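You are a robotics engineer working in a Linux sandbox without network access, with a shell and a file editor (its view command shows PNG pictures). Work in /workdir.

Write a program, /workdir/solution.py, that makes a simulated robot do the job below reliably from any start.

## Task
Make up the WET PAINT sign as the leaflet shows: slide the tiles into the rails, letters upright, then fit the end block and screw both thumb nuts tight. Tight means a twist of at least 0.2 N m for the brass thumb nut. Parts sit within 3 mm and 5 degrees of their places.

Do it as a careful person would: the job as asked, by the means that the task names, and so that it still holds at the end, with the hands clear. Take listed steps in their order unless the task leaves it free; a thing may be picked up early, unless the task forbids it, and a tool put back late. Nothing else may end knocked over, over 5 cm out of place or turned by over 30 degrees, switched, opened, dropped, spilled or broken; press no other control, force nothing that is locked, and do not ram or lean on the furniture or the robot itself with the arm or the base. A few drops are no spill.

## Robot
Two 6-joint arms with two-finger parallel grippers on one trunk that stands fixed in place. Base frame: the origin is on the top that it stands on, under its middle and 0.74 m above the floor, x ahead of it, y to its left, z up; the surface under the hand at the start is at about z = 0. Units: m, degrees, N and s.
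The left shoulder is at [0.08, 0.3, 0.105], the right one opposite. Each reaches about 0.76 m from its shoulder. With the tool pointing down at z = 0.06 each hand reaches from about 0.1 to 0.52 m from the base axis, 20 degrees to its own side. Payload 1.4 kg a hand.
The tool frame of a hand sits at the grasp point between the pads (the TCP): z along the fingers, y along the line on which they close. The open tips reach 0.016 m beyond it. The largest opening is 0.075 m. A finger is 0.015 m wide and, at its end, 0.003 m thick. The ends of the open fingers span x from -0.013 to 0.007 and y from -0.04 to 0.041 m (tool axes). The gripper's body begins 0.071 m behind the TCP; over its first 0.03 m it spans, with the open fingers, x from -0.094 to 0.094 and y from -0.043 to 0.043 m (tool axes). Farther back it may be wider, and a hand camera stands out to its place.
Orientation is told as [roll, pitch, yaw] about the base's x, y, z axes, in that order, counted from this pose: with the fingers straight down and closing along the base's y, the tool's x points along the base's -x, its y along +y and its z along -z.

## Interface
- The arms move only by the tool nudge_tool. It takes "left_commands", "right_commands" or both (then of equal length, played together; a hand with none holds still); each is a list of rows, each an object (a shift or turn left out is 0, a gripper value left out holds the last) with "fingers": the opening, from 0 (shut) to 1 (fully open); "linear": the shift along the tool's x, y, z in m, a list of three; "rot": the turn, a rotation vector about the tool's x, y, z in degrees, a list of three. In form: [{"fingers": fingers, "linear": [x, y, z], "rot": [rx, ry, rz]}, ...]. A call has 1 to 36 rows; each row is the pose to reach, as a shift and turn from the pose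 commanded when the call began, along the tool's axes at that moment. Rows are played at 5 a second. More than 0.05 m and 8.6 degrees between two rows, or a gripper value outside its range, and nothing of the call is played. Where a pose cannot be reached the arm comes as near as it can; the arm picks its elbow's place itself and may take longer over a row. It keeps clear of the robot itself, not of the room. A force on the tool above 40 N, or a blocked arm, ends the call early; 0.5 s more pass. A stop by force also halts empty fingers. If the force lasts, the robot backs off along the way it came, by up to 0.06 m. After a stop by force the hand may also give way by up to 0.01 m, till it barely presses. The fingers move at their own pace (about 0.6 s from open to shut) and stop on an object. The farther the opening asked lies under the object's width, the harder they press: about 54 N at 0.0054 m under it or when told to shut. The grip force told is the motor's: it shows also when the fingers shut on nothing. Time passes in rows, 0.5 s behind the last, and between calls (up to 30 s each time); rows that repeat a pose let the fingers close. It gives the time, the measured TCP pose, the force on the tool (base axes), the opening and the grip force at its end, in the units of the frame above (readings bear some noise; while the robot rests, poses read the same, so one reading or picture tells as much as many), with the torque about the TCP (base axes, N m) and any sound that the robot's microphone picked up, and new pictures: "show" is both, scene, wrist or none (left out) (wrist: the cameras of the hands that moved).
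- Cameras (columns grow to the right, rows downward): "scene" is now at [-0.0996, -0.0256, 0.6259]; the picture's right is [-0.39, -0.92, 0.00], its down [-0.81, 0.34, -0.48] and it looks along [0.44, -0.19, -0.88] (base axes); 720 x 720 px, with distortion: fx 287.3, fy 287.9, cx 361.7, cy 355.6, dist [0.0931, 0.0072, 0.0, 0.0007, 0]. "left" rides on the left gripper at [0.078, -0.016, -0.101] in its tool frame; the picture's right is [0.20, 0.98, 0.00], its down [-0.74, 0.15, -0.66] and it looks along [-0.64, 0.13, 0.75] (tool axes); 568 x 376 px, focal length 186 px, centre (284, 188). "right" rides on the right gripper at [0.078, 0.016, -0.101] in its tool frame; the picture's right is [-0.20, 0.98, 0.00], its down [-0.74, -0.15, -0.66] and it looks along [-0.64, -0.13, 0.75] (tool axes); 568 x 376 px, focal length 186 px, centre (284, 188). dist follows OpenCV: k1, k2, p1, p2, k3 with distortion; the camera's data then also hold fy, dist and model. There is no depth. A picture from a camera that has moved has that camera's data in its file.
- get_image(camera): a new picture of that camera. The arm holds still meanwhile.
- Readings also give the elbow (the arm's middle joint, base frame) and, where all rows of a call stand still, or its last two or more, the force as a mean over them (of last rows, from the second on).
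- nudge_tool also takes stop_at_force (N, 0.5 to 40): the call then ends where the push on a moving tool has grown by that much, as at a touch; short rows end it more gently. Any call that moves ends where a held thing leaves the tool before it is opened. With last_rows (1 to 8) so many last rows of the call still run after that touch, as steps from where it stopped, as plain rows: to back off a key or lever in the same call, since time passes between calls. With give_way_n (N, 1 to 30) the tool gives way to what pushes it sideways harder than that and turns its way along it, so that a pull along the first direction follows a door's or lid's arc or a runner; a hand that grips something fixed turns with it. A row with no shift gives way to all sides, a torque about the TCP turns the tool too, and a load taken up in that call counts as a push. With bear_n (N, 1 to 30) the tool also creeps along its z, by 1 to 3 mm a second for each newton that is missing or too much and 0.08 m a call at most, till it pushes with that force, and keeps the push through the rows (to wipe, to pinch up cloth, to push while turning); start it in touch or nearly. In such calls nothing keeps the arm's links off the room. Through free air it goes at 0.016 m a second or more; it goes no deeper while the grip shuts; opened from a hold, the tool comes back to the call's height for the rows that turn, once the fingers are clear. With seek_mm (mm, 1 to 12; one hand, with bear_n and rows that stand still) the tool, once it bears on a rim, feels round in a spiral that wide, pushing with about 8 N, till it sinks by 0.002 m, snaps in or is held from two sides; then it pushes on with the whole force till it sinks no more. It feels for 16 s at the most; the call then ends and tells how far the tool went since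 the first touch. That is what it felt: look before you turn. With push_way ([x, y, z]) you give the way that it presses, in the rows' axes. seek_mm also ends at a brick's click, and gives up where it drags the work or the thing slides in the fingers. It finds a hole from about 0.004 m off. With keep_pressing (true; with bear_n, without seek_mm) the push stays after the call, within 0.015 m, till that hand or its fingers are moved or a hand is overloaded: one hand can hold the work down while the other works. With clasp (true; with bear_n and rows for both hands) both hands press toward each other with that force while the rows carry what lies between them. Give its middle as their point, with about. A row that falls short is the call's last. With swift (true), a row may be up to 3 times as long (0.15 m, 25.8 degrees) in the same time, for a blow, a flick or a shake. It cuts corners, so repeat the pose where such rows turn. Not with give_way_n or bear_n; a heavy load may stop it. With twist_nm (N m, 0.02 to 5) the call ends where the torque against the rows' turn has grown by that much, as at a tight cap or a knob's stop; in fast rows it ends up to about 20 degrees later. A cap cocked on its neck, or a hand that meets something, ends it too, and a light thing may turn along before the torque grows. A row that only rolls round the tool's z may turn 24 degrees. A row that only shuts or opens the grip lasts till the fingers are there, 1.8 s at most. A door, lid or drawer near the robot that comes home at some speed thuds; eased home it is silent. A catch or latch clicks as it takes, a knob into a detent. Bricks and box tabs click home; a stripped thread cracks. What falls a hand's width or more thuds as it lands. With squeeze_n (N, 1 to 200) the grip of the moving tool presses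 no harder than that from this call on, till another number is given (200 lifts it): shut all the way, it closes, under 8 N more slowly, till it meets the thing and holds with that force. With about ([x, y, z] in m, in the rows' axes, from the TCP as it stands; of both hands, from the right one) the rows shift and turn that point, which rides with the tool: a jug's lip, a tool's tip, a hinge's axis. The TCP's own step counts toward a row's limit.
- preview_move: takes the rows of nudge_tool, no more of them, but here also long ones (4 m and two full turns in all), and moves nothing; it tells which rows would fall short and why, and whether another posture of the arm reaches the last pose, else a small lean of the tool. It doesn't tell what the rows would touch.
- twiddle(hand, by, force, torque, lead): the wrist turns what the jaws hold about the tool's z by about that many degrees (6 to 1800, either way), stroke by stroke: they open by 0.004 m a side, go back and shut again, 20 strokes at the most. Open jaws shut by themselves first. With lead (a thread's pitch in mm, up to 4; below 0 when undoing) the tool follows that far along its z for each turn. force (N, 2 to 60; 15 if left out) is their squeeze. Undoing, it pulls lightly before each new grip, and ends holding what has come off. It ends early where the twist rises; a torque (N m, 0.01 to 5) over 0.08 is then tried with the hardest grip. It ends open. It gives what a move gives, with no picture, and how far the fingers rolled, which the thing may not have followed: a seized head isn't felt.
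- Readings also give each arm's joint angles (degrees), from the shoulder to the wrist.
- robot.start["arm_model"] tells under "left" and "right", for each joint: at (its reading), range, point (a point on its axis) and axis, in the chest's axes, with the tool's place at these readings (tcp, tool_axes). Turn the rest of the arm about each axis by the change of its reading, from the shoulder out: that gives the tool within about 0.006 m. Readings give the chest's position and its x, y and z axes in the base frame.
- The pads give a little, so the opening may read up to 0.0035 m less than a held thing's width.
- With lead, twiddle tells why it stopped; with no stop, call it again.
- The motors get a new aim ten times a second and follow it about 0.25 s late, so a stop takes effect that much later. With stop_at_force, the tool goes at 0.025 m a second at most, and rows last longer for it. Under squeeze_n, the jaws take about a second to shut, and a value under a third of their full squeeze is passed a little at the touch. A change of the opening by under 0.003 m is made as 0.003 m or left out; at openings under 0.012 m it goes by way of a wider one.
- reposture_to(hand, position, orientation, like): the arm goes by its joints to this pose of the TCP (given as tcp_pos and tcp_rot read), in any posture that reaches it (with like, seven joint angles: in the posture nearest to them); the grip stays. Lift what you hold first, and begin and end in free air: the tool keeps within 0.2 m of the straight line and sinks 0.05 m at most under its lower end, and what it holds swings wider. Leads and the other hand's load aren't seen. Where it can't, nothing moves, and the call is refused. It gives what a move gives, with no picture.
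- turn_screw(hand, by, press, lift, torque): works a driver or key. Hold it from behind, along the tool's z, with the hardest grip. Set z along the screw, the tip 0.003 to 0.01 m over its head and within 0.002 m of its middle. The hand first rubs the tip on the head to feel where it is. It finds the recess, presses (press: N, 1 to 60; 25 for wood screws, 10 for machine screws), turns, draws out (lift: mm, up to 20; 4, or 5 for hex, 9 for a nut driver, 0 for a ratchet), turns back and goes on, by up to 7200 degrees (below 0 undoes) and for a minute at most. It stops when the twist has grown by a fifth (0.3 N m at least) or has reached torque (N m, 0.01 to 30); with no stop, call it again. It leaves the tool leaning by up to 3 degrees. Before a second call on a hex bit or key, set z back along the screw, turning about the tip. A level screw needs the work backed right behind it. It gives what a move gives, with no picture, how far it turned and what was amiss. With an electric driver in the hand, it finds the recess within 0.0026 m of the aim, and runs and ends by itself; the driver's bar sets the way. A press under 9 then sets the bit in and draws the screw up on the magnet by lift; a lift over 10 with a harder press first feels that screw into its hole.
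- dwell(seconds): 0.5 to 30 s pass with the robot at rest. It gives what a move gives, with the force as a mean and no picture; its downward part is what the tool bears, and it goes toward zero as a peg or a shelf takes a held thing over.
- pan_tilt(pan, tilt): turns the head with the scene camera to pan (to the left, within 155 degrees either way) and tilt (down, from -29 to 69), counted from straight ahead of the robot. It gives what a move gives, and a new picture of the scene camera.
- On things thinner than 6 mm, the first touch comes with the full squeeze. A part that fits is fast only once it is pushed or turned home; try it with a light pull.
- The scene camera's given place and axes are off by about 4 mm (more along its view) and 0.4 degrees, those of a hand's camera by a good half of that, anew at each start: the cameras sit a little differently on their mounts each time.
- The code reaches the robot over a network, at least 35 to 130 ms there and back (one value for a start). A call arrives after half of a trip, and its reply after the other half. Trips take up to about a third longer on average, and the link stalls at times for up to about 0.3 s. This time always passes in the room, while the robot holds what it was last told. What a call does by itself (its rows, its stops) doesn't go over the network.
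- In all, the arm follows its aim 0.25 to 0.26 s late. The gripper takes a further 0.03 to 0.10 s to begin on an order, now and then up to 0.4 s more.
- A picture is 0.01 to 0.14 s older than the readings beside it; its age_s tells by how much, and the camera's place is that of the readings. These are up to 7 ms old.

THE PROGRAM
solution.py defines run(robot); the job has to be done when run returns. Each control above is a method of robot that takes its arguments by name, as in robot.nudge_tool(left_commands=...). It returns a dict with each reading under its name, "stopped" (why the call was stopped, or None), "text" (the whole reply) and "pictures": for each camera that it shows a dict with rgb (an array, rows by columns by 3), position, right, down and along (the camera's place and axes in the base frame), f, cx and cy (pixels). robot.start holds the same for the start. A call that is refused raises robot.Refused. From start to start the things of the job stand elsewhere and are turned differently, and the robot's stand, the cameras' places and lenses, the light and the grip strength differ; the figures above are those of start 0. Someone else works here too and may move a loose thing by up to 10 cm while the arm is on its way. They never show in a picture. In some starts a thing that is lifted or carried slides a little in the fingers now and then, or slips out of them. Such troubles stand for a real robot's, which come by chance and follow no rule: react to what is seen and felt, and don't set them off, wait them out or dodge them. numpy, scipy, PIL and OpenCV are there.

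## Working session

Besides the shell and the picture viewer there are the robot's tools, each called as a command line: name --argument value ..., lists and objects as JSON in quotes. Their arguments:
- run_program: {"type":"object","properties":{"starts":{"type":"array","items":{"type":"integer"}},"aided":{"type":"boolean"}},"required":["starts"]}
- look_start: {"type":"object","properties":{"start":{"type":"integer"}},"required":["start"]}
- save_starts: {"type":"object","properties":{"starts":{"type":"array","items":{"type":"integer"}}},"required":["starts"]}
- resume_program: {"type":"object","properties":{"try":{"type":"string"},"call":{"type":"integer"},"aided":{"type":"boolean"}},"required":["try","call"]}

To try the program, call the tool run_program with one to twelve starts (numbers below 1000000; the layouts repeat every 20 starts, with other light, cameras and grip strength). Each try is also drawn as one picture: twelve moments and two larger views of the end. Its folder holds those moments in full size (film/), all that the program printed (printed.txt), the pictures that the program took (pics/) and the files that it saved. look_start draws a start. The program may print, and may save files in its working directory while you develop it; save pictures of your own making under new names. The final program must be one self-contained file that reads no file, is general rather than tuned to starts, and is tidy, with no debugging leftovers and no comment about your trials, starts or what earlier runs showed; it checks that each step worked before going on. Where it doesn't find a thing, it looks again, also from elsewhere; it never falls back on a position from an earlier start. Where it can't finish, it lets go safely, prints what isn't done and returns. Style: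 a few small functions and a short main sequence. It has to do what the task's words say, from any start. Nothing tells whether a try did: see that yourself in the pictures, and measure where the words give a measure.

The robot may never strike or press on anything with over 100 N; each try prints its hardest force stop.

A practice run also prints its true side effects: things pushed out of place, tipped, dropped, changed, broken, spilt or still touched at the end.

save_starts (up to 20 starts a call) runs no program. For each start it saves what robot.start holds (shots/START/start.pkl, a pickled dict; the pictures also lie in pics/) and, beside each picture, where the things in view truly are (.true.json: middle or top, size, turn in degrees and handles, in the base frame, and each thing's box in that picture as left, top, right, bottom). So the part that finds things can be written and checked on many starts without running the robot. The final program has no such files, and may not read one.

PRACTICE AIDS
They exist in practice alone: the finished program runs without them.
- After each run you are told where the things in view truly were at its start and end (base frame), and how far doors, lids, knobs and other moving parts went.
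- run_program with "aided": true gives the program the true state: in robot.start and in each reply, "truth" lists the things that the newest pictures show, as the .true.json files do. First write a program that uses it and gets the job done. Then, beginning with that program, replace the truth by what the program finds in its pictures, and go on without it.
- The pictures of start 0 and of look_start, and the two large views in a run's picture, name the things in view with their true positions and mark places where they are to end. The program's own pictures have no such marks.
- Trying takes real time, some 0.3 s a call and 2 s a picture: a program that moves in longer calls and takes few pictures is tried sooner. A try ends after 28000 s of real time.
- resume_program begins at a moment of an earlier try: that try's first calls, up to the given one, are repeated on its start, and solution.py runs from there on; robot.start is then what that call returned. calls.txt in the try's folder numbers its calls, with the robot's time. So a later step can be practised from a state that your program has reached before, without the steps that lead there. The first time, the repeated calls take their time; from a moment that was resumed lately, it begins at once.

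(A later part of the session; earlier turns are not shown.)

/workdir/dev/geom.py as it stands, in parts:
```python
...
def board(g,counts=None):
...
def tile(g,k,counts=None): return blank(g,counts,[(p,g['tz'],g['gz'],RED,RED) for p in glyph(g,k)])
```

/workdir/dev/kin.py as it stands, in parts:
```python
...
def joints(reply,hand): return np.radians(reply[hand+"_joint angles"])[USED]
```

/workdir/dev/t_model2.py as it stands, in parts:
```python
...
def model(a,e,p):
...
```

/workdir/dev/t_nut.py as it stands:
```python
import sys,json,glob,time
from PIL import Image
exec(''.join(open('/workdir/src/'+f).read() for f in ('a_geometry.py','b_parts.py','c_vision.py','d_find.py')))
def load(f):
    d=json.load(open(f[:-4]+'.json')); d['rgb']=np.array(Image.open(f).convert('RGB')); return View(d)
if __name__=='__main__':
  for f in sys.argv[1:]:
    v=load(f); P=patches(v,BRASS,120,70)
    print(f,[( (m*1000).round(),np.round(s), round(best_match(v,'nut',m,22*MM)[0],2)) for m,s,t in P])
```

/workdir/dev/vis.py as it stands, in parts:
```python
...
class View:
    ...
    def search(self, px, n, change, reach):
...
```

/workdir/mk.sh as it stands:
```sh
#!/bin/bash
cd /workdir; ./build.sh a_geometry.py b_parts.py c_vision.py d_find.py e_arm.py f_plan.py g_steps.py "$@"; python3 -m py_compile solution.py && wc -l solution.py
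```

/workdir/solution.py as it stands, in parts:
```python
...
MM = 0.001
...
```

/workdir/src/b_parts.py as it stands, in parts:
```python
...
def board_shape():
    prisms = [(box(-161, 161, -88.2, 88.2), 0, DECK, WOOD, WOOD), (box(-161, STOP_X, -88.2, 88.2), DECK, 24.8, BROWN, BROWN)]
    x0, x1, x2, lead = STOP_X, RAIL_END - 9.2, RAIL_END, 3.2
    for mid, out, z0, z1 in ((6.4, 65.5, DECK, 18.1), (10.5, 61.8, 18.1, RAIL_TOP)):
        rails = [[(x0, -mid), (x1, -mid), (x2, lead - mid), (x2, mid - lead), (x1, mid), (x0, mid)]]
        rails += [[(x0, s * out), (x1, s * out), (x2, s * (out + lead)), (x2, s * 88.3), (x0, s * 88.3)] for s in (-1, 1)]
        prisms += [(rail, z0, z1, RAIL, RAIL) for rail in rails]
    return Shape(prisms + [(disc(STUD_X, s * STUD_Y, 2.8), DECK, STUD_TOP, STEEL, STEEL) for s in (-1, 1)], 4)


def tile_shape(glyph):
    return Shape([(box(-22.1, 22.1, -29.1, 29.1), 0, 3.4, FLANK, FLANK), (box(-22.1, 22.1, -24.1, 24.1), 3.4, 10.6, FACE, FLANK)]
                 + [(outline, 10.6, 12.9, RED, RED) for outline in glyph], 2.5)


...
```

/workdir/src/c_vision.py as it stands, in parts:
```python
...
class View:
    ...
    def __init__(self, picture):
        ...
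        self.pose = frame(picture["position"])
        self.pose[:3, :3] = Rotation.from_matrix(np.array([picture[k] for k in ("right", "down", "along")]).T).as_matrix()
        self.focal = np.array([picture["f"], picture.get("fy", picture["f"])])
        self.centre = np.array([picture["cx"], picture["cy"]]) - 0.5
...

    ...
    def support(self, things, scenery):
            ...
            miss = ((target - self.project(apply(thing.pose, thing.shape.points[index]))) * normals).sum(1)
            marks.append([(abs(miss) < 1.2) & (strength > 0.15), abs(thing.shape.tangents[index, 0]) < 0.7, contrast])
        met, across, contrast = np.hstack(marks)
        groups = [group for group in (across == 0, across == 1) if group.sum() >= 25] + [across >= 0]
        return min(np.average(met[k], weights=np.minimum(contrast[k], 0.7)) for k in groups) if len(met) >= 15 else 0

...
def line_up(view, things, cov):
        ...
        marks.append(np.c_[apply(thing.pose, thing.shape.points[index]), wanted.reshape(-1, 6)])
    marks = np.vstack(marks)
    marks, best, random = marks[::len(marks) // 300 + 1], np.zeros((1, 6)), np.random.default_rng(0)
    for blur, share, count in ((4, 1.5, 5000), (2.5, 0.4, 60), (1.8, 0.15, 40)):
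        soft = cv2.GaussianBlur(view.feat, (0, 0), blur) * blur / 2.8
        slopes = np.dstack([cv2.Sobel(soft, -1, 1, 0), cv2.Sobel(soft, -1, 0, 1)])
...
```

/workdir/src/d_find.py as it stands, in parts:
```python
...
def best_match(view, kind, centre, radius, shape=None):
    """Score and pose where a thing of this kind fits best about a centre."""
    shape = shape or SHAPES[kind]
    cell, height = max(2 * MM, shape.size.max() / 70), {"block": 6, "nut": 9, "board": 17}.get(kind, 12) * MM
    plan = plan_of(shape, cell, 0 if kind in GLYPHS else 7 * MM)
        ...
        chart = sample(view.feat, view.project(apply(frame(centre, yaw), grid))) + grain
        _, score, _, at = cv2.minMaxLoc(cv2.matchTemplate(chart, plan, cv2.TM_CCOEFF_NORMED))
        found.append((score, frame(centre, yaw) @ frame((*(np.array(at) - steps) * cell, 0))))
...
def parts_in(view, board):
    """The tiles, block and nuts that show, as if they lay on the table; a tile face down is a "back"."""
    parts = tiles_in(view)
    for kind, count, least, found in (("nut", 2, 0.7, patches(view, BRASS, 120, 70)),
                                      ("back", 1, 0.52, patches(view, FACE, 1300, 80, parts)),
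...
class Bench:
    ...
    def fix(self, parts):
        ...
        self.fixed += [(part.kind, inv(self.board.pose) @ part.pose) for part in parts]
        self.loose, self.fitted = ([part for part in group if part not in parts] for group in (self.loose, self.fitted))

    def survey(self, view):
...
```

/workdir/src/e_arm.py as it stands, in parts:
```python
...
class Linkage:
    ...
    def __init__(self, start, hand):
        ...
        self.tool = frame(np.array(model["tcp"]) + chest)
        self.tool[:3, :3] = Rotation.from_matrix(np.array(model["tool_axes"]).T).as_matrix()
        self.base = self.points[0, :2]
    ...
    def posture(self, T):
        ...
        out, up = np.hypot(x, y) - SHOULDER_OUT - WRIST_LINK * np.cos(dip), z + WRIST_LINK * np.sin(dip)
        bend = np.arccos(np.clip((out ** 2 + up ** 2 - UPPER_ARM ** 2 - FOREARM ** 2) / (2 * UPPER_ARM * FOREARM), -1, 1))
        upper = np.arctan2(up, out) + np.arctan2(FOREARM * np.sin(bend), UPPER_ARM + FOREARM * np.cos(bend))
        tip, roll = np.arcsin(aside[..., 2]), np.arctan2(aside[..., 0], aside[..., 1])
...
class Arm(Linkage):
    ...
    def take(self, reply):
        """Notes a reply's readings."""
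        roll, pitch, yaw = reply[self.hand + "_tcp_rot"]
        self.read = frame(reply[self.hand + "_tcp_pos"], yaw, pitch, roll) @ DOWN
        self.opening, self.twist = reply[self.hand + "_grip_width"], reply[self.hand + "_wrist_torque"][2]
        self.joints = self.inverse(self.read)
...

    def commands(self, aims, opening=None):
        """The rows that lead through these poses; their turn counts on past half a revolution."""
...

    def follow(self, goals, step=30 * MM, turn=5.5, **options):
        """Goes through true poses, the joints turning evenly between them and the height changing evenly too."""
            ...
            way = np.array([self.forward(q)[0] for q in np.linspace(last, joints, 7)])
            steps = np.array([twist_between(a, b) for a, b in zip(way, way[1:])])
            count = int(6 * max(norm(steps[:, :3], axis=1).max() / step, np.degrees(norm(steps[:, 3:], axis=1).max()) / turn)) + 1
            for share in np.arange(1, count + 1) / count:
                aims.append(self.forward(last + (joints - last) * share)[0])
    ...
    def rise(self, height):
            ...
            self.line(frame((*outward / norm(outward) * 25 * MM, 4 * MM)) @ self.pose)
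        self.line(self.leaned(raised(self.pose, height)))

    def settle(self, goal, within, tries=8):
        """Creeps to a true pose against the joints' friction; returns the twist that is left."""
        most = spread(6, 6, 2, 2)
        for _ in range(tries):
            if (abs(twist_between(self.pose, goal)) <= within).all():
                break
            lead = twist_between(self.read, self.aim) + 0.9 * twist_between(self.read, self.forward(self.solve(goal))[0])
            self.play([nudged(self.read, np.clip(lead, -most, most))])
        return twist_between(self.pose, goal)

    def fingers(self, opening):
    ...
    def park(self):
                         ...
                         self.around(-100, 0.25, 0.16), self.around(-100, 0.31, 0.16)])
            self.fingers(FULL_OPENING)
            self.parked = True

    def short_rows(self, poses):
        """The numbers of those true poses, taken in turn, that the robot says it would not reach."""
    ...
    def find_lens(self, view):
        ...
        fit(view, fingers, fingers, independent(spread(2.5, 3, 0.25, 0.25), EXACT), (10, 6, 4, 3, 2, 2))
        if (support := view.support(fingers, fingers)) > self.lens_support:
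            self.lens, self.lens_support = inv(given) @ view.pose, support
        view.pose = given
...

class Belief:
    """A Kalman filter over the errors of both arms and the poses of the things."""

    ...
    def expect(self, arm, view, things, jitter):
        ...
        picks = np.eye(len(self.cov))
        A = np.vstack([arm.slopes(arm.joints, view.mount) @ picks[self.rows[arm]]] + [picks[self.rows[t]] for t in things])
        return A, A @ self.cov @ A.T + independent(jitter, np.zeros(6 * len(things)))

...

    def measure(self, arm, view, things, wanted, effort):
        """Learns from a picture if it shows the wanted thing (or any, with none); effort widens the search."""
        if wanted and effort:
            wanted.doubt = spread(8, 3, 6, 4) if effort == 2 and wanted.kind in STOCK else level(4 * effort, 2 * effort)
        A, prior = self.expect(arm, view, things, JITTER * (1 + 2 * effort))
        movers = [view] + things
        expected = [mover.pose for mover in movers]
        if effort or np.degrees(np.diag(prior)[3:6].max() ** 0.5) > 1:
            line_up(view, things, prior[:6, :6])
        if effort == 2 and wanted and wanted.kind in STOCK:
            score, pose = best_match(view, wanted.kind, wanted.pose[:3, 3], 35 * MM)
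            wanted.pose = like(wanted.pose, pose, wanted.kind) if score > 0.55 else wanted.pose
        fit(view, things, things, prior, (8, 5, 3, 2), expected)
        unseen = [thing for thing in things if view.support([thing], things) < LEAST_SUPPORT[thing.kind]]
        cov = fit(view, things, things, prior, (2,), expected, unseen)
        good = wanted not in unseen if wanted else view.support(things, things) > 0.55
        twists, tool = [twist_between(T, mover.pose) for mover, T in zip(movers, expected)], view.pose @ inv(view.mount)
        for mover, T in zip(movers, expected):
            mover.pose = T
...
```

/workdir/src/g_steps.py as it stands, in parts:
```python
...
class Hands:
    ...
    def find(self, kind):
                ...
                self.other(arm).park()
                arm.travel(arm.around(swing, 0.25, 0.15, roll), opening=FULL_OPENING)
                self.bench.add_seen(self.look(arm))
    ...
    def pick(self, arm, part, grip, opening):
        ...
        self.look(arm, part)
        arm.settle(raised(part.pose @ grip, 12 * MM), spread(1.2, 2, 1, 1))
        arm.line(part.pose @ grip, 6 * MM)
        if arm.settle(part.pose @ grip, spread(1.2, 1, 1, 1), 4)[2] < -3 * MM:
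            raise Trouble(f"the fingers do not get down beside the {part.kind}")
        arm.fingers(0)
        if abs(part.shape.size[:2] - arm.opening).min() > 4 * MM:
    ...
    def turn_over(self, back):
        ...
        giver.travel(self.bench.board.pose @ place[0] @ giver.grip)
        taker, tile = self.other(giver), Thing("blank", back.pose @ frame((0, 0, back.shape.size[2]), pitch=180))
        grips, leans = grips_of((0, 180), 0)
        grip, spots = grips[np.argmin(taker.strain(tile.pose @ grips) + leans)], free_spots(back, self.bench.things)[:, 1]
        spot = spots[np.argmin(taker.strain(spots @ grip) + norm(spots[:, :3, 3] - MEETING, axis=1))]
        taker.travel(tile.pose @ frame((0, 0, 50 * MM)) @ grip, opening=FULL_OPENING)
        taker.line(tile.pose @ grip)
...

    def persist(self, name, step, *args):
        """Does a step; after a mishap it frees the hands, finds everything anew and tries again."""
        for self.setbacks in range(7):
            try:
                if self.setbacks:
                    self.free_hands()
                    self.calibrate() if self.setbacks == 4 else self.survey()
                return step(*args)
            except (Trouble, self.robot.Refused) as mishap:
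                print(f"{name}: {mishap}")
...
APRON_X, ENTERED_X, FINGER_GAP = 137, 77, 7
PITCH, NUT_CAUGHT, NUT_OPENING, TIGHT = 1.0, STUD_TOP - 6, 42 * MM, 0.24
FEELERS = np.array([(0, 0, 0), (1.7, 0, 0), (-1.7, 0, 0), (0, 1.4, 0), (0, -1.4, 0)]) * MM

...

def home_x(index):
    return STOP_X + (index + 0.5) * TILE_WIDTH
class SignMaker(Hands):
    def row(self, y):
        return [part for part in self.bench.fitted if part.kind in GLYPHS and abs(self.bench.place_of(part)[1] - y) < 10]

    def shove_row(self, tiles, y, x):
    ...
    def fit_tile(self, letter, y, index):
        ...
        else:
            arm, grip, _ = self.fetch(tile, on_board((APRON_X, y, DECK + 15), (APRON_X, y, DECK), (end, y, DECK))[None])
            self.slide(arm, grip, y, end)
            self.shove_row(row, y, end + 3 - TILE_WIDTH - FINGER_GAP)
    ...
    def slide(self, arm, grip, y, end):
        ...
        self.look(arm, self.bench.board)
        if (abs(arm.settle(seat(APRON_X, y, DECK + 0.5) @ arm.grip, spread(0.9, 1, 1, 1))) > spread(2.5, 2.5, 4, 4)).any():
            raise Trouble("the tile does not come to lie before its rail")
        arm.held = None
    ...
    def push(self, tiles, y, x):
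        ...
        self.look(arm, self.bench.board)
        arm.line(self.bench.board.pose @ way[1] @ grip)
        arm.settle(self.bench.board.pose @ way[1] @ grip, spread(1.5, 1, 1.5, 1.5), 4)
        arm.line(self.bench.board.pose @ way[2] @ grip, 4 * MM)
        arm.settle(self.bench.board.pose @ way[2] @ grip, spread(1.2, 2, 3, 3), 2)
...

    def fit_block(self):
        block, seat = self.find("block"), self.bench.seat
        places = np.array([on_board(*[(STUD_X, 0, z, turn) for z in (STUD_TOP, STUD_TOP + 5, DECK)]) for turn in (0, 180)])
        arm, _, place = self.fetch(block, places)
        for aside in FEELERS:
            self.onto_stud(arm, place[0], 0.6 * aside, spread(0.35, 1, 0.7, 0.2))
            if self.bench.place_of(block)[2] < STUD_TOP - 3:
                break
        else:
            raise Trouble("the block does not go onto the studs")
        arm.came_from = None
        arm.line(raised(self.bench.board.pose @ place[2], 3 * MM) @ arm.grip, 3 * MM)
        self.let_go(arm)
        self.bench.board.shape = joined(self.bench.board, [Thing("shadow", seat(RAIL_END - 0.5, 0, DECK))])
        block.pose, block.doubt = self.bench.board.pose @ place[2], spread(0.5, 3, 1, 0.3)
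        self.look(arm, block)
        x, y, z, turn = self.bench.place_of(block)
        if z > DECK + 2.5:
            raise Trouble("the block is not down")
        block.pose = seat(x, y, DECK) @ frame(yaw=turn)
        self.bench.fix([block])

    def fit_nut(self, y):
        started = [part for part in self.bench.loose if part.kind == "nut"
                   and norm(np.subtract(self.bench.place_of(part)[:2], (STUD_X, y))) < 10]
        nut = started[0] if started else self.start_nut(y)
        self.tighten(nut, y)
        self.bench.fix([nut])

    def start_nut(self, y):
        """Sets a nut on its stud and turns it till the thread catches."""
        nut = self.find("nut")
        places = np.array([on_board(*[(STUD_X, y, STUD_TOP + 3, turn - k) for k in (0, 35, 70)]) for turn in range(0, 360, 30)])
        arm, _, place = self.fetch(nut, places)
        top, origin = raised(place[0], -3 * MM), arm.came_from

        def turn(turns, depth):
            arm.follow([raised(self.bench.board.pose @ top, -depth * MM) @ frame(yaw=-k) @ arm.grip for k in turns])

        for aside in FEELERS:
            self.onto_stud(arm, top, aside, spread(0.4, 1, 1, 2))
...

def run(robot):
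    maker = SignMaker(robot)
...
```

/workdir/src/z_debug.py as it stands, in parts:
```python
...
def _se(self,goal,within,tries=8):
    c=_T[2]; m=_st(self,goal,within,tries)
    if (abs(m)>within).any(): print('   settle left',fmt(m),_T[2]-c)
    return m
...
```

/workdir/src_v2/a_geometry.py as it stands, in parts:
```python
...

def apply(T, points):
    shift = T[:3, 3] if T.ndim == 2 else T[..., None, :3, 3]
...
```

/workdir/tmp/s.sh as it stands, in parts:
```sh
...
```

View /workdir/tmp/v.png

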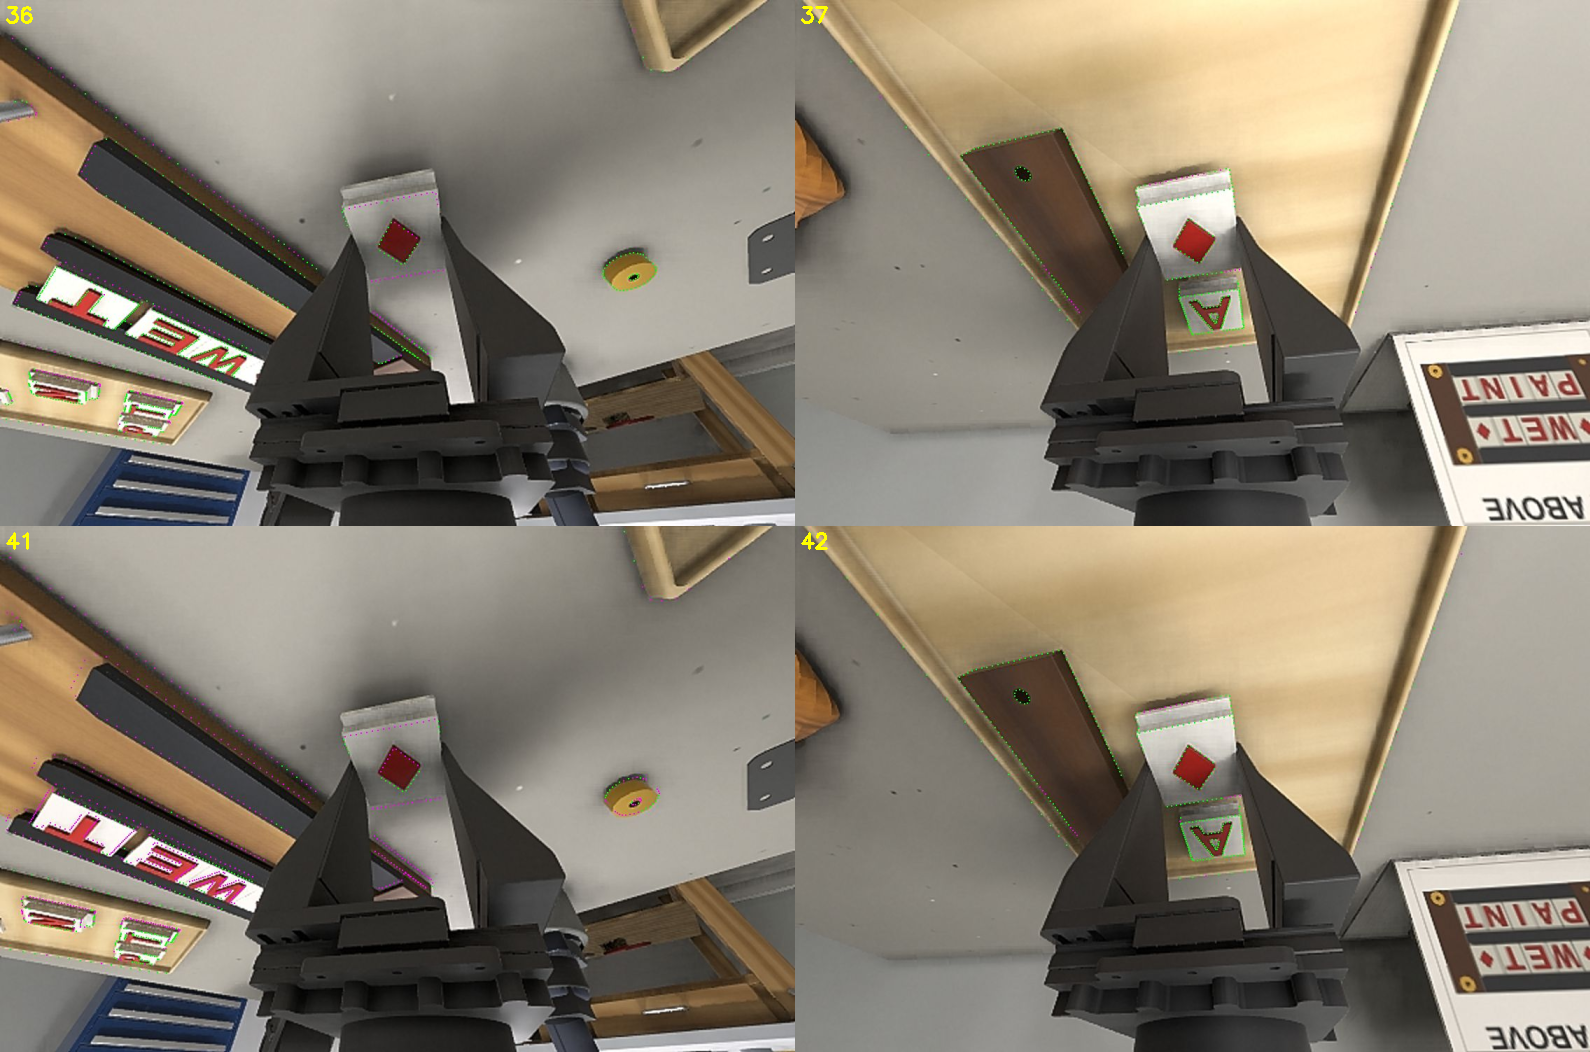

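```bash
cd /workdir && rm -rf src_v3 && cp -r src src_v3 && python3 - <<'E'
import re
def sub(f,a,b,n=1):
    p='/workdir/src/'+f; s=open(p).read(); assert s.count(a)==n,(f,a,s.count(a)); open(p,'w').write(s.replace(a,b))
# vision
sub('c_vision.py','''            marks.append([(abs(miss) < 1.2) & (strength > 0.15), abs(thing.shape.tangents[index, 0]) < 0.7, contrast])
        met, across, contrast = np.hstack(marks)
        groups = [group for group in (across == 0, across == 1) if group.sum() >= 25] + [across >= 0]
''','''            marks.append([(abs(miss) < 1.2) & (strength > 0.15), abs(thing.shape.tangents[index, 0]), contrast])
        met, along_x, contrast = np.hstack(marks)
        groups = [group for group in (along_x < 0.8, along_x > 0.6) if group.sum() >= 25] + [along_x >= 0]
''')
sub('c_vision.py','''    marks = np.vstack(marks)
    marks, best, random = marks[::len(marks) // 300 + 1], np.zeros((1, 6)), np.random.default_rng(0)
''','''    marks = np.vstack(marks)
    marks = marks[::len(marks) // 300 + 1]
    best, random = np.zeros((1, 6)), np.random.default_rng(0)
''')
sub('d_find.py','''    """Score and pose where a thing of this kind fits best about a centre."""
    shape = shape or SHAPES[kind]
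''','''    """Score and pose where a thing of this kind fits best about a centre; brass glints, so its light counts less."""
    shape, weights = shape or SHAPES[kind], np.float32([0.4 if kind == "nut" else 1, 1, 1])
''')
sub('d_find.py','cv2.matchTemplate(chart, plan, cv2','cv2.matchTemplate(chart * weights, plan * weights, cv2')
sub('d_find.py','("nut", 2, 0.7,','("nut", 2, 0.65,')
sub('d_find.py','''        self.loose, self.fitted = ([part for part in group if part not in parts] for group in (self.loose, self.fitted))
''','''        self.loose = [part for part in self.loose if part not in parts]
        self.fitted = [part for part in self.fitted if part not in parts]
''')
# arm
sub('e_arm.py','''        roll, pitch, yaw = reply[self.hand + "_tcp_rot"]
''','''        roll, pitch, yaw = reply[self.hand + "_tcp_rot"]
        self.like = reply[self.hand + "_joint angles"]
''')
sub('e_arm.py','''    def follow(self, goals,''','''    def resync(self):
        """Commands the aim once more as a pose in the base frame, since stops shift the pose that rows count from."""
        turns = Rotation.from_matrix((self.aim @ DOWN)[:3, :3]).as_euler("xyz", degrees=True)
        with contextlib.suppress(self.robot.Refused):
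            self.take(self.robot.reposture_to(hand=self.hand, position=self.aim[:3, 3].tolist(),
                                              orientation=turns.tolist(), like=self.like))

    def follow(self, goals,''')
sub('e_arm.py','''            steps = np.array([twist_between(a, b) for a, b in zip(way, way[1:])])
            count = int(6 * max(norm(steps[:, :3], axis=1).max() / step, np.degrees(norm(steps[:, 3:], axis=1).max()) / turn)) + 1
''','''            steps = np.reshape([twist_between(a, b) for a, b in zip(way, way[1:])], (6, 2, 3))
            count = int(6 * (norm(steps, axis=2) / (step, np.radians(turn))).max()) + 1
''')
sub('e_arm.py','''        self.line(self.leaned(raised(self.pose, height)))

''','''        self.line(self.leaned(raised(self.pose, height)))
        self.resync()

''')
sub('e_arm.py','''        """Creeps to a true pose against the joints' friction; returns the twist that is left."""
        most = spread(6, 6, 2, 2)
''','''        """Creeps to a true pose against the joints' friction and sag; returns the twist that is left."""
''')
sub('e_arm.py','''            lead = twist_between(self.read, self.aim) + 0.9 * twist_between(self.read, self.forward(self.solve(goal))[0])
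            self.play([nudged(self.read, np.clip(lead, -most, most))])
        return twist_between(self.pose, goal)
''','''            short = twist_between(self.read, self.forward(self.solve(goal))[0])
            lead = twist_between(self.read, self.aim) + 0.9 * short
            self.play([nudged(self.read, np.clip(lead, -spread(7, 6, 2.5, 2.5), spread(7, 16, 2.5, 2.5)))])
        return twist_between(self.pose, goal)

    def arrive(self, goal, within, tries=8, step=10 * MM):
        """Goes straight to a true pose that nothing should bar, and settles there."""
        self.line(goal, step)
        short = self.settle(goal, within, tries)
        if norm(short[:2]) > 5 * MM or short[2] < -3 * MM:
            raise Trouble(f"the {self.hand} hand does not get to its place")
''')
sub('e_arm.py','''            self.fingers(FULL_OPENING)
            self.parked = True
''','''            self.fingers(FULL_OPENING)
            self.resync()
            self.parked = True
''')
sub('e_arm.py','''        bend = np.arccos(np.clip((out ** 2 + up ** 2 - UPPER_ARM ** 2 - FOREARM ** 2) / (2 * UPPER_ARM * FOREARM), -1, 1))
''','''        stretch = (out ** 2 + up ** 2 - UPPER_ARM ** 2 - FOREARM ** 2) / (2 * UPPER_ARM * FOREARM)
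        bend = np.arccos(np.clip(stretch, -1, 1))
''')
sub('e_arm.py','''        if (support := view.support(fingers, fingers)) > self.lens_support:
''','''        support = view.support(fingers, fingers)
        if support > self.lens_support:
''')
sub('e_arm.py','''        A = np.vstack([arm.slopes(arm.joints, view.mount) @ picks[self.rows[arm]]] + [picks[self.rows[t]] for t in things])
''','''        camera = arm.slopes(arm.joints, view.mount) @ picks[self.rows[arm]]
        A = np.vstack([camera] + [picks[self.rows[thing]] for thing in things])
''')
s=open('/workdir/src/e_arm.py').read()
i=s.index('    def measure(self, arm, view')
s=s[:i]+'''    def measure(self, arm, view, things, wanted, effort):
        """Learns from a picture if it shows the wanted thing (or any, with none); effort widens the search."""
        if wanted and effort:
            wanted.doubt = spread(8, 3, 6, 4) if effort == 2 and wanted.kind in STOCK else level(4 * effort, 2 * effort)
        A, prior = self.expect(arm, view, things, JITTER * (1 + 2 * effort))
        movers = [view] + things
        expected = [mover.pose for mover in movers]
        good, cov = match_view(view, things, wanted, prior, effort)
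        tool = view.pose @ inv(view.mount)
        twists = np.concatenate([twist_between(T, mover.pose) for mover, T in zip(movers, expected)])
        for mover, T in zip(movers, expected):
            mover.pose = T
        if good:
            self.update(A, prior, twists, cov)
            view.pose = tool @ view.mount
            arm.seen_at(tool)
        return good
'''
s=s.replace('''class Belief:
''','''def match_view(view, things, wanted, prior, effort):
    """Fits camera and things to a picture; returns whether the wanted thing (or any) shows, and the covariance."""
    expected = [mover.pose for mover in [view] + things]
    if effort or np.degrees(np.diag(prior)[3:6].max() ** 0.5) > 1:
        line_up(view, things, prior[:6, :6])
    if effort == 2 and wanted and wanted.kind in STOCK:
        score, pose = best_match(view, wanted.kind, wanted.pose[:3, 3], 35 * MM)
        wanted.pose = like(wanted.pose, pose, wanted.kind) if score > 0.55 else wanted.pose
    fit(view, things, things, prior, (8, 5, 3, 2), expected)
    unseen = [thing for thing in things if view.support([thing], things) < LEAST_SUPPORT[thing.kind]]
    cov = fit(view, things, things, prior, (2,), expected, unseen)
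    return (wanted not in unseen if wanted else view.support(things, things) > 0.55), cov


class Belief:
''')
s=s.replace('''    def commands(self, aims''','''    def seen_at(self, tool):
        """Notes the true pose of the tool that a picture has shown."""
        self.rest, self.rest_at = twist_between(self.modelled(self.joints, self.errors), tool), tool[:3, 3]
        self.carry()

    def commands(self, aims''')
s=s.replace('self.like','self.readings')
open('/workdir/src/e_arm.py','w').write(s)
# steps
g='g_steps.py'
sub(g,'arm.travel(arm.around(swing, 0.25, 0.15, roll)','arm.travel(arm.around(swing - 9 * self.setbacks, 0.25, 0.15, roll)')
sub(g,'''        arm.settle(raised(part.pose @ grip, 12 * MM), spread(1.2, 2, 1, 1))
        arm.line(part.pose @ grip, 6 * MM)
        if arm.settle(part.pose @ grip, spread(1.2, 1, 1, 1), 4)[2] < -3 * MM:
            raise Trouble(f"the fingers do not get down beside the {part.kind}")
''','''        arm.arrive(raised(part.pose @ grip, 12 * MM), spread(1.2, 2, 1, 1))
        arm.arrive(part.pose @ grip, spread(1.2, 1, 1, 1), 4, 6 * MM)
''')
sub(g,'''        taker, tile = self.other(giver), Thing("blank", back.pose @ frame((0, 0, back.shape.size[2]), pitch=180))
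        grips, leans = grips_of((0, 180), 0)
        grip, spots = grips[np.argmin(taker.strain(tile.pose @ grips) + leans)], free_spots(back, self.bench.things)[:, 1]
''','''        taker, tile = self.other(giver), Thing("blank", back.pose @ frame((0, 0, back.shape.size[2]), pitch=180))
        grips, leans = grips_of((0, 180), 0)
        grip = grips[np.argmin(taker.strain(tile.pose @ grips) + leans)]
        spots = free_spots(back, self.bench.things)[:, 1]
''')
sub(g,'''                if self.setbacks:
                    self.free_hands()
                    self.calibrate() if self.setbacks == 4 else self.survey()
                return step(*args)
''','''                if self.setbacks:
                    self.recover()
                return step(*args)
''')
sub(g,'''    def persist(self, name, step, *args):
        """Does a step; after a mishap it frees the hands, finds everything anew and tries again."""
''','''    def recover(self):
        """Frees the hands and finds everything anew; after several setbacks it also measures the arms again."""
        self.free_hands()
        if self.setbacks == 4:
            self.calibrate()
        else:
            self.survey()

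    def persist(self, name, step, *args):
        """Does a step, and after a mishap tries again."""
''')
sub(g,'''        return [part for part in self.bench.fitted if part.kind in GLYPHS and abs(self.bench.place_of(part)[1] - y) < 10]
''','''        return [tile for tile in self.bench.fitted if abs(self.bench.place_of(tile)[1] - y) < 10]
''')
sub(g,'''            arm, grip, _ = self.fetch(tile, on_board((APRON_X, y, DECK + 15), (APRON_X, y, DECK), (end, y, DECK))[None])
''','''            way = on_board((APRON_X, y, DECK + 15), (APRON_X, y, DECK), (end, y, DECK))
            arm, grip, _ = self.fetch(tile, way[None])
''')
sub(g,'''        if (abs(arm.settle(seat(APRON_X, y, DECK + 0.5) @ arm.grip, spread(0.9, 1, 1, 1))) > spread(2.5, 2.5, 4, 4)).any():
''','''        short = arm.settle(seat(APRON_X, y, DECK + 0.5) @ arm.grip, spread(0.9, 1, 1, 1))
        if (abs(short) > spread(2.5, 2.5, 4, 4)).any():
''')
sub(g,'''        arm.line(self.bench.board.pose @ way[1] @ grip)
        arm.settle(self.bench.board.pose @ way[1] @ grip, spread(1.5, 1, 1.5, 1.5), 4)
''','''        arm.arrive(self.bench.board.pose @ way[1] @ grip, spread(1.5, 1, 1.5, 1.5), 4)
''')
s=open('/workdir/src/g_steps.py').read()
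i=s.index('    def fit_block(self):'); j=s.index('def run(robot):')
s=s[:i]+'''    def fit_block(self):
        """Lowers the end block over both studs."""
        block, heights = self.find("block"), (STUD_TOP, STUD_TOP + 5, DECK)
        places = np.array([on_board(*[(STUD_X, 0, z, turn) for z in heights]) for turn in (0, 180)])
        arm, _, place = self.fetch(block, places)
        for aside in FEELERS:
            self.onto_stud(arm, place[0], 0.6 * aside, spread(0.35, 1, 0.7, 0.2))
            if self.bench.place_of(block)[2] < STUD_TOP - 3:
                break
        else:
            raise Trouble("the block does not go onto the studs")
        arm.came_from = None
        arm.line(raised(self.bench.board.pose @ place[2], 3 * MM) @ arm.grip, 3 * MM)
        self.let_go(arm)
        block.pose, block.doubt = self.bench.board.pose @ place[2], spread(0.5, 3, 1, 0.3)
        self.check_block(arm, block)

    def check_block(self, arm, block):
        """Checks that the block is down; the gap between it and the rails shows as a dark line."""
        bench = self.bench
        bench.board.shape = joined(bench.board, [Thing("shadow", bench.seat(RAIL_END - 0.5, 0, DECK))])
        self.look(arm, block)
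        x, y, z, turn = bench.place_of(block)
        if z > DECK + 2.5:
            raise Trouble("the block is not down")
        block.pose = bench.seat(x, y, DECK) @ frame(yaw=turn)
        bench.fix([block])

    def fit_nut(self, y):
        """Screws a nut onto a stud till it is tight, and checks that it is down on the block."""
        started = [nut for nut in self.loose("nut") if norm(self.bench.place_of(nut)[:2] - np.r_[STUD_X, y]) < 10]
        nut = started[0] if started else self.start_nut(y)
        arm = self.tighten(nut, y)
        nut.pose, nut.doubt = self.bench.seat(STUD_X, y, NUT_DOWN), spread(0.5, 2, 0.05, 0.05)
        self.look(arm, nut)
        if self.bench.place_of(nut)[2] > NUT_DOWN + 2.5:
            raise Trouble("the nut is tight but not down")
        self.bench.fix([nut])

    def start_nut(self, y):
        """Sets a nut on its stud and turns it till the thread catches."""
        nut = self.find("nut")
        places = np.array([round_stud(y, STUD_TOP + 3, (turn, turn - 35, turn - 70)) for turn in range(0, 360, 30)])
        arm, _, place = self.fetch(nut, places)
        first, origin = yaw_of(place[0]), arm.came_from
        turns = first - np.arange(0, 71, 10)
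        for aside in FEELERS:
            self.onto_stud(arm, round_stud(y, STUD_TOP, turns)[0], aside, spread(0.4, 1, 1, 2))
            arm.came_from = None
            arm.follow(self.bench.board.pose @ round_stud(y, STUD_TOP - 8, turns[1:]) @ arm.grip)
            self.look(arm)
            if self.bench.place_of(nut)[2] < NUT_CAUGHT + 2:
                self.let_go(arm)
                return nut
            arm.follow(self.bench.board.pose @ round_stud(y, STUD_TOP - 2, turns[-2::-1]) @ arm.grip)
            arm.came_from = origin
        raise Trouble("the nut does not catch")

    def plan_strokes(self, y):
        """The arm, the grip and the turns of the longest easy stroke round a stud."""
        arcs = [np.linspace(start, start - span, 7) for span in (198, 160, 120, 80, 50) for start in range(0, 360, 15)]
        ways = [[*round_stud(y, STUD_TOP + 10, arc[:1]), *round_stud(y, NUT_CAUGHT - 3, arc)] for arc in arcs]
        sites = self.bench.board.pose @ np.array(ways)
        grips, leans = grips_of([0], 5.5)
        costs = strains(self.arms, sites, grips) + leans + [[(200 - np.ptp(arc)) / 12] for arc in arcs]
        costs += chance(costs.shape, self.setbacks) + [[[arm.parked]] for arm in self.arms]
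        arm, site, grip = easiest(self.arms, costs, sites, grips, NUT_OPENING)
        return arm, grips[grip], arcs[site]

    def tighten(self, nut, y):
        """Turns a nut stroke by stroke, till the wrist has twice felt that it is tight; returns the arm."""
        board, (arm, grip, arc) = self.bench.board, self.plan_strokes(y)
        height, frictions, wrung = np.clip(self.bench.place_of(nut)[2], NUT_DOWN, NUT_CAUGHT), [0.12], []
        arm.travel(board.pose @ round_stud(y, height + 18, arc)[0] @ grip, opening=NUT_OPENING)
        for _ in range(int(3600 / np.ptp(arc))):
            nut.pose, nut.doubt = self.bench.seat(STUD_X, y, height), spread(0.5, 1, 0.05, 0.05)
            self.look(arm, board)
            if self.turn_nut(arm, board.pose @ round_stud(y, height, arc) @ grip):
                wrung.append(self.wring(arm))
            else:
                frictions.append(arm.twist)
            if sum(twist > np.median(frictions) + TIGHT for twist in wrung) >= 2:
                self.let_go(arm)
                return arm
            turned = wrap(arc[0] - yaw_of(inv(board.pose) @ arm.pose @ inv(grip)) - 100) + 100
            height = max(height - PITCH * turned / 360, NUT_DOWN)
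            arm.fingers(NUT_OPENING)
            arm.follow(board.pose @ round_stud(y, height, arc[arc[0] - arc <= max(turned, 0) + 10][::-1]) @ grip, turn=6)
        raise Trouble("the nut does not get tight")

    def turn_nut(self, arm, way):
        """Grips the nut and turns it along the way; tells whether it resisted before the end."""
        arm.arrive(way[0], spread(1.2, 1.2, 1.5, 3), 4)
        arm.fingers(0)
        if abs(arm.opening - SHAPES["nut"].size[0]) > 4 * MM:
            raise Trouble("the fingers missed the nut")
        return arm.follow(way[1:], turn=6, twist_nm=0.22)

    def wring(self, arm):
        """Turns the gripped nut on in small steps, as far as the wrist goes; returns the highest twist felt."""
        most = 0
        for _ in range(14):
            if most > 0.5 or abs(arm.joints[5]) > arm.limits[5, 1] - np.radians(9):
                break
            arm.play([nudged(arm.aim, np.radians([0, 0, 0, 0, 0, -3]))] * 4)
            most = max(most, arm.twist)
        return most


'''+s[j:]
s=s.replace('''PITCH, NUT_CAUGHT, NUT_OPENING, TIGHT = 1.0, STUD_TOP - 6, 42 * MM, 0.24
''','''PITCH, NUT_CAUGHT, NUT_DOWN = 1.0, STUD_TOP - 6, DECK + BLOCK_HEIGHT
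NUT_OPENING, TIGHT = 42 * MM, 0.24
''')
s=s.replace('''def home_x(index):''','''def round_stud(y, height, turns):
    return on_board(*[(STUD_X, y, height, turn) for turn in turns])


def home_x(index):''')
s=s.replace('''        first, origin = yaw_of(place[0]), arm.came_from
        turns = first - np.arange(0, 71, 10)
''','''        turns, origin = yaw_of(place[0]) - np.arange(0, 71, 10), arm.came_from
''')
open('/workdir/src/g_steps.py','w').write(s)
E
./mk.sh && awk 'length>120{print FILENAME": "FNR": "length}' src/[a-g]_*.py; python3 -c "
import pickle;s=pickle.load(open('/workdir/shots/0/start.pkl','rb'));print(s['arm_model']['left']['range'],s['arm_model']['right']['range'])"; python3 -m pyflakes solution.py
```

```text
1480 solution.py
src/b_parts.py: 77: 125
src/b_parts.py: 81: 122
src/b_parts.py: 87: 129
src/c_vision.py: 21: 122
src/g_steps.py: 392: 121
[[-148.0, 173.0], [-88.0, 118.0], [0.0, 0.0], [2.0, 175.0], [-88.0, 88.0], [2.0, 178.0], [-118.0, 118.0]] [[-148.0, 173.0], [-88.0, 118.0], [0.0, 0.0], [2.0, 175.0], [-88.0, 88.0], [2.0, 178.0], [-118.0, 118.0]]
python3.13: No module named pyflakes
```

```bash
cd /workdir && python3 - <<'E'
def sub(f,a,b,n=1):
    p='/workdir/src/'+f; s=open(p).read(); assert s.count(a)==n,(f,a,s.count(a)); open(p,'w').write(s.replace(a,b))
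g='g_steps.py'
sub(g,'abs(arm.joints[5]) > arm.limits','arm.inward * arm.joints[5] > arm.limits')
sub(g,'''            arm.follow(board.pose @ round_stud(y, height, arc[arc[0] - arc <= max(turned, 0) + 10][::-1]) @ grip, turn=6)
''','''            passed = arc[arc[0] - arc <= max(turned, 0) + 10]
            arm.follow(board.pose @ round_stud(y, height, passed[::-1]) @ grip, turn=6)
''')
b='b_parts.py'
sub(b,'''    prisms = [(box(-161, 161, -88.2, 88.2), 0, DECK, WOOD, WOOD), (box(-161, STOP_X, -88.2, 88.2), DECK, 24.8, BROWN, BROWN)]
''','''    prisms = [(box(-161, 161, -88.2, 88.2), 0, DECK, WOOD, WOOD),
              (box(-161, STOP_X, -88.2, 88.2), DECK, 24.8, BROWN, BROWN)]
''')
sub(b,'''        rails += [[(x0, s * out), (x1, s * out), (x2, s * (out + lead)), (x2, s * 88.3), (x0, s * 88.3)] for s in (-1, 1)]
''','''        outer = np.array([(x0, out), (x1, out), (x2, out + lead), (x2, 88.3), (x0, 88.3)])
        rails += [outer * (1, -1), outer]
''')
sub(b,'''    return Shape([(box(-22.1, 22.1, -29.1, 29.1), 0, 3.4, FLANK, FLANK), (box(-22.1, 22.1, -24.1, 24.1), 3.4, 10.6, FACE, FLANK)]
''','''    return Shape([(box(-22.1, 22.1, -29.1, 29.1), 0, 3.4, FLANK, FLANK),
                  (box(-22.1, 22.1, -24.1, 24.1), 3.4, 10.6, FACE, FLANK)]
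''')
sub('c_vision.py','''        self.pose[:3, :3] = Rotation.from_matrix(np.array([picture[k] for k in ("right", "down", "along")]).T).as_matrix()
''','''        self.pose[:3, :3] = rotation([picture["right"], picture["down"], picture["along"]])
''')
sub('e_arm.py','''Rotation.from_matrix(np.array(model["tool_axes"]).T).as_matrix()''','rotation(model["tool_axes"])')
sub('a_geometry.py','''def apply(T, points):''','''def rotation(axes):
    return Rotation.from_matrix(np.transpose(axes)).as_matrix()


def apply(T, points):''')
E
./mk.sh z_debug.py; awk 'length>120{print FILENAME": "FNR": "length}' src/[a-g]_*.py; python3 dev/t_find.py | cut -c1-170 | head -20; python3 dev/t_plan.py 3 8 | tail -8 | cut -c1-150; python3 dev/t_nut.py runs/031_start101/pics/{640,674,708}_right.png runs/031_start112/pics/{701,735}_right.png
```

```text
1600 solution.py
start22 16 15 board:4/0 tray:754/-18 tray:13/0 *:9/0 A:9/0 T:7/0 W:8/0 N:1/0 *:1/0 T:1/0 P:2/0 E:2/0 I:1/0 nut:4/0 nut:6/0 block:10/0 (5.7s)
start23 16 15 board:4/0 tray:750/6 tray:5/0 *:6/0 A:6/-1 T:5/0 W:6/0 T:4/0 N:5/-1 *:6/0 P:5/0 E:5/0 I:6/0 nut:4/0 nut:4/0 block:6/0 (5.8s)
start27 16 15 board:3/0 tray:754/1 tray:6/0 A:5/0 *:4/0 W:4/0 T:4/0 N:5/0 *:6/0 T:5/0 E:6/0 I:7/0 P:5/0 nut:4/0 nut:4/0 block:6/0 (5.8s)
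start29 16 15 board:5/0 tray:7/0 tray:705/-4 *:2/-1 A:2/0 T:2/0 W:2/-2 T:8/0 N:8/0 *:8/0 P:9/0 E:9/0 I:9/0 nut:4/0 nut:3/0 block:3/0 (6.3s)
start36 16 15 board:10/0 tray:741/7 tray:13/0 A:10/0 *:9/0 W:9/0 T:9/0 *:11/0 N:11/0 T:9/0 I:12/0 E:11/0 P:9/0 nut:7/0 nut:9/0 block:9/0 (6.2s)
start37 16 15 board:4/0 tray:4/0 tray:716/1 *:3/0 A:5/0 T:3/0 W:5/-1 T:6/0 N:7/0 *:7/0 P:7/0 E:8/0 I:8/0 nut:2/0 nut:3/0 block:4/0 (6.3s)
3 *:l90/0/60 W:r90/0/52 E:l90/0/60 T:l90/0/60 *:r90/8/60 P:l90/0/60 A:r90/0/60 I:l90/0/60 N:l90/0/60 T:r90/8/52 bl:r90/0/56 nu:r-150/0/42 nu:r120/0/42
8 *:l90/0/60 W:r90/0/52>239,-240 E:l90/0/60 T:r-90/0/60 *:r90/0/60>239,-240 P:l90/0/60 A:r90/0/60>239,-240 I:l90/0/60 N:l90/0/60 T:r90/0/52>239,-240 b
runs/031_start101/pics/640_right.png [(array([ 121., -421.,    0.]), array([22., 14.]), 0.78), (array([203., -55.,   0.]), array([42., 26.]), 0.67)]
runs/031_start101/pics/674_right.png [(array([ 123., -425.,    0.]), array([17., 29.]), 0.77), (array([203., -53.,   0.]), array([42., 26.]), 0.7)]
runs/031_start101/pics/708_right.png [(array([ 123., -425.,    0.]), array([17., 29.]), 0.75), (array([203., -54.,   0.]), array([44., 26.]), 0.69)]
runs/031_start112/pics/701_right.png [(array([ 107., -444.,    0.]), array([24., 22.]), 0.83), (array([ 388., -380.,    0.]), array([33., 25.]), 0.66)]
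runs/031_start112/pics/735_right.png [(array([ 107., -444.,    0.]), array([21., 27.]), 0.81), (array([ 387., -380.,    0.]), array([35., 25.]), 0.67)]
```

```bash
cd /workdir && python3 - <<'E'
def sub(f,a,b,n=1):
    p='/workdir/src/'+f; s=open(p).read(); assert s.count(a)==n,(f,a,s.count(a)); open(p,'w').write(s.replace(a,b))
sub('d_find.py','''    parts = tiles_in(view)
    for kind, count, least, found in (("nut", 2, 0.65, patches(view, BRASS, 120, 70)),''','''    parts, screwed_block = tiles_in(view), Thing("block", board.pose @ frame((-STUD_X * MM, 0, 0)))
    for kind, count, least, found in (("nut", 2, 0.66, patches(view, BRASS, 120, 70, [screwed_block])),''')
E
./mk.sh z_debug.py; python3 dev/t_find.py x | awk '{print $1,$2,$3}' | tr '\n' ';'
```

```text
1600 solution.py
0 13 16;1 14 16;2 13 16;3 11 16;4 12 15;5 15 16;6 14 16;7 11 15;8 14 16;9 12 16;10 13 16;11 11 15;12 15 16;13 14 16;14 14 16;15 14 15;16 12 15;17 14 16;18 12 15;19 14 16;
```

run_program --starts '[122,121]'

```text
start 122: the program ran to its end; ended at 1645 s after 970 calls; force stops 0; side effects: none; picture: runs/033_start122/film.png
truly, at the start (base frame, m): railed sign board middle [0.362, -0.144, 0.019], turned -104.0 degrees; diamond tile middle [0.45, 0.154, 0.011], turned -95.0 degrees; letter w tile middle [0.396, -0.449, 0.011], turned -76.0 degrees; letter e tile middle [0.371, 0.251, 0.011], turned -95.0 degrees; letter t tile middle [0.278, 0.169, 0.011], turned -95.0 degrees; diamond tile middle [0.331, -0.543, 0.011], turned -76.0 degrees; letter p tile middle [0.286, 0.258, 0.011], turned -95.0 degrees; letter a tile middle [0.414, -0.521, 0.011], turned -76.0 degrees; letter i tile middle [0.457, 0.244, 0.011], turned -95.0 degrees; letter n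 tile middle [0.364, 0.162, 0.011], turned -95.0 degrees; letter t tile middle [0.312, -0.47, 0.011], turned -76.0 degrees; end block middle [0.379, -0.61, 0.01], turned -76.0 degrees; brass thumb nut middle [0.27, -0.362, 0.007], turned -42.0 degrees; brass thumb nut middle [0.144, -0.313, 0.007], turned -163.0 degrees; tile tray middle [0.368, 0.206, 0.007], turned -95.0 degrees; end block tray middle [0.332, -0.546, 0.007], turned -76.0 degrees
truly, at the end (base frame, m): railed sign board middle [0.363, -0.144, 0.019], turned -104.0 degrees; diamond tile middle [0.377, -0.237, 0.021], turned -104.0 degrees; letter w tile middle [0.408, -0.109, 0.021], turned -104.0 degrees; letter e tile middle [0.398, -0.152, 0.021], turned -104.0 degrees; letter t tile middle [0.307, -0.22, 0.021], turned -104.0 degrees; diamond tile middle [0.419, -0.066, 0.021], turned -104.0 degrees; letter p tile middle [0.349, -0.049, 0.021], turned -104.0 degrees; letter a tile middle [0.339, -0.092, 0.021], turned -104.0 degrees; letter i tile middle [0.328, -0.135, 0.021], turned -104.0 degrees; letter n tile middle [0.318, -0.178, 0.021], turned -104.0 degrees; letter t tile middle [0.388, -0.194, 0.021], turned -104.0 degrees; end block middle [0.331, -0.277, 0.02], turned -103.0 degrees; brass thumb nut middle [0.403, -0.294, 0.033], turned 1.0 degrees; brass thumb nut middle [0.259, -0.259, 0.033], turned -139.0 degrees; end block tray middle [0.331, -0.546, 0.007], turned -76.0 degrees; orange t-shirt middle [0.297, -0.79, 0.035], its own corners (two of the hem, then the upper outer ends) [[0.216, -0.785, 0.002], [0.292, -0.767, 0.001], [0.313, -0.888, 0.001], [0.236, -0.717, 0.003]], the middle of its top edge [0.389, -0.843, 0.002], 17% lying open

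start 121: the program ran to its end; ended at 1526 s after 829 calls; force stops 0; side effects: none; picture: runs/033_start121/film.png
truly, at the start (base frame, m): railed sign board middle [0.308, -0.21, 0.019], turned 116.0 degrees; diamond tile middle [0.452, 0.074, 0.011], turned -91.0 degrees; letter w tile middle [0.451, -0.458, 0.011], turned -90.0 degrees; letter e tile middle [0.368, 0.166, 0.011], turned -91.0 degrees; letter t tile middle [0.28, 0.077, 0.011], turned -91.0 degrees; diamond tile middle [0.365, -0.534, 0.011], turned -90.0 degrees; letter p tile middle [0.282, 0.167, 0.011], turned -91.0 degrees; letter a tile middle [0.451, -0.533, 0.011], turned -90.0 degrees; letter i tile middle [0.454, 0.164, 0.011], turned -91.0 degrees; letter n tile middle [0.366, 0.076, 0.011], turned -91.0 degrees; letter t tile middle [0.365, -0.459, 0.011], turned -90.0 degrees; end block middle [0.395, -0.611, 0.01], turned -90.0 degrees; brass thumb nut middle [0.299, -0.514, 0.011], turned -6.0 degrees; brass thumb nut middle [0.123, -0.431, 0.007], turned 46.0 degrees; end block tray middle [0.365, -0.537, 0.007], turned -90.0 degrees; tile tray middle [0.367, 0.121, 0.007], turned -91.0 degrees
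truly, at the end (base frame, m): railed sign board middle [0.309, -0.209, 0.019], turned 116.0 degrees; diamond tile middle [0.315, -0.305, 0.021], turned 116.0 degrees; letter w tile middle [0.296, -0.265, 0.021], turned 115.0 degrees; letter e tile middle [0.277, -0.225, 0.021], turned 115.0 degrees; letter t tile middle [0.258, -0.186, 0.021], turned 115.0 degrees; diamond tile middle [0.239, -0.146, 0.021], turned 115.0 degrees; letter p tile middle [0.38, -0.273, 0.021], turned 115.0 degrees; letter a tile middle [0.36, -0.234, 0.021], turned 115.0 degrees; letter i tile middle [0.342, -0.194, 0.021], turned 115.0 degrees; letter n tile middle [0.323, -0.154, 0.021], turned 115.0 degrees; letter t tile middle [0.304, -0.114, 0.021], turned 115.0 degrees; end block middle [0.249, -0.085, 0.02], turned -64.0 degrees; brass thumb nut middle [0.183, -0.118, 0.033], turned -74.0 degrees; brass thumb nut middle [0.317, -0.054, 0.033], turned -54.0 degrees; end block tray middle [0.365, -0.537, 0.007], turned -90.0 degrees; orange t-shirt middle [0.297, -0.84, 0.035], its own corners (two of the hem, then the upper outer ends) [[0.216, -0.835, 0.002], [0.292, -0.817, 0.001], [0.313, -0.938, 0.001], [0.236, -0.767, 0.003]], the middle of its top edge [0.389, -0.893, 0.002], 17% lying open
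```

```bash
cd /workdir && ls runs/033_start122 | grep -v '^o[0-9]'; ls runs/033_start122/film; cat > tmp/q.sh <<'E'
#!/bin/bash
# very short log
for r in "$@"; do /workdir/tmp/s.sh $r | grep -v '^ L' | grep -v '^ S[0-9]* \|^ cal \|^== \|^ plan block\|effort\|^The sign' | python3 -c "
import sys,re,numpy as np
for l in sys.stdin:
    l=l.rstrip()
    if 'settle left' in l:
        v=np.array(re.search(r'\[(.*)\]',l).group(1).split(),float)
        if abs(v[:3]).max()<2.2 and abs(v[3:]).max()<2: continue
    if l.startswith((' strokes','  wring')): print(l.strip().replace('strokes','|'),end=' '); continue
    print(l[:150])
"; done
E
chmod +x tmp/q.sh; tmp/q.sh 033
```

```text
calls.pkl
calls.txt
film
film.png
out.txt
pics
printed.txt
solution.py
00_0s.png
01_60s.png
02_113s.png
03_180s.png
04_254s.png
05_405s.png
06_561s.png
07_817s.png
08_955s.png
09_1190s.png
10_1399s.png
11_1645s.png
#### runs/033_start121
 plan T [280.  78.   4.] right turn -90 lean 8 op 60 0 calls 10
 plan A [ 450. -536.    4.] right turn 90 lean 8 op 60 relay [400. -80.] 30 calls 10
 plan T [ 364. -461.    4.] right turn 90 lean 0 op 52 relay [400. -80.] 30 calls 10
 plan nut [ 298. -516.    4.] right turn -120 lean 0 op 42 1 calls 4
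| right lean 0 [  30. -168.] wring 0.40 wring 0.55    settle left [ 0.2 -0.2 -5.8 -0.3  0.3 -0. ] 5
| right lean 0 [  30. -168.] wring 0.44 wring 0.51 END t=1526 calls 829 real 1018
#### runs/033_start122
tile 3 of *WET*: the E is not where it was
| right lean 0 [195.  -3.] wring 0.62 wring 0.52  plan nut [ 135. -312.    0.] right turn 120 lean 16 op 42 0 calls 102
| right lean 0 [210.  12.] wring 0.51 wring 0.47 END t=1645 calls 970 real 1082
```

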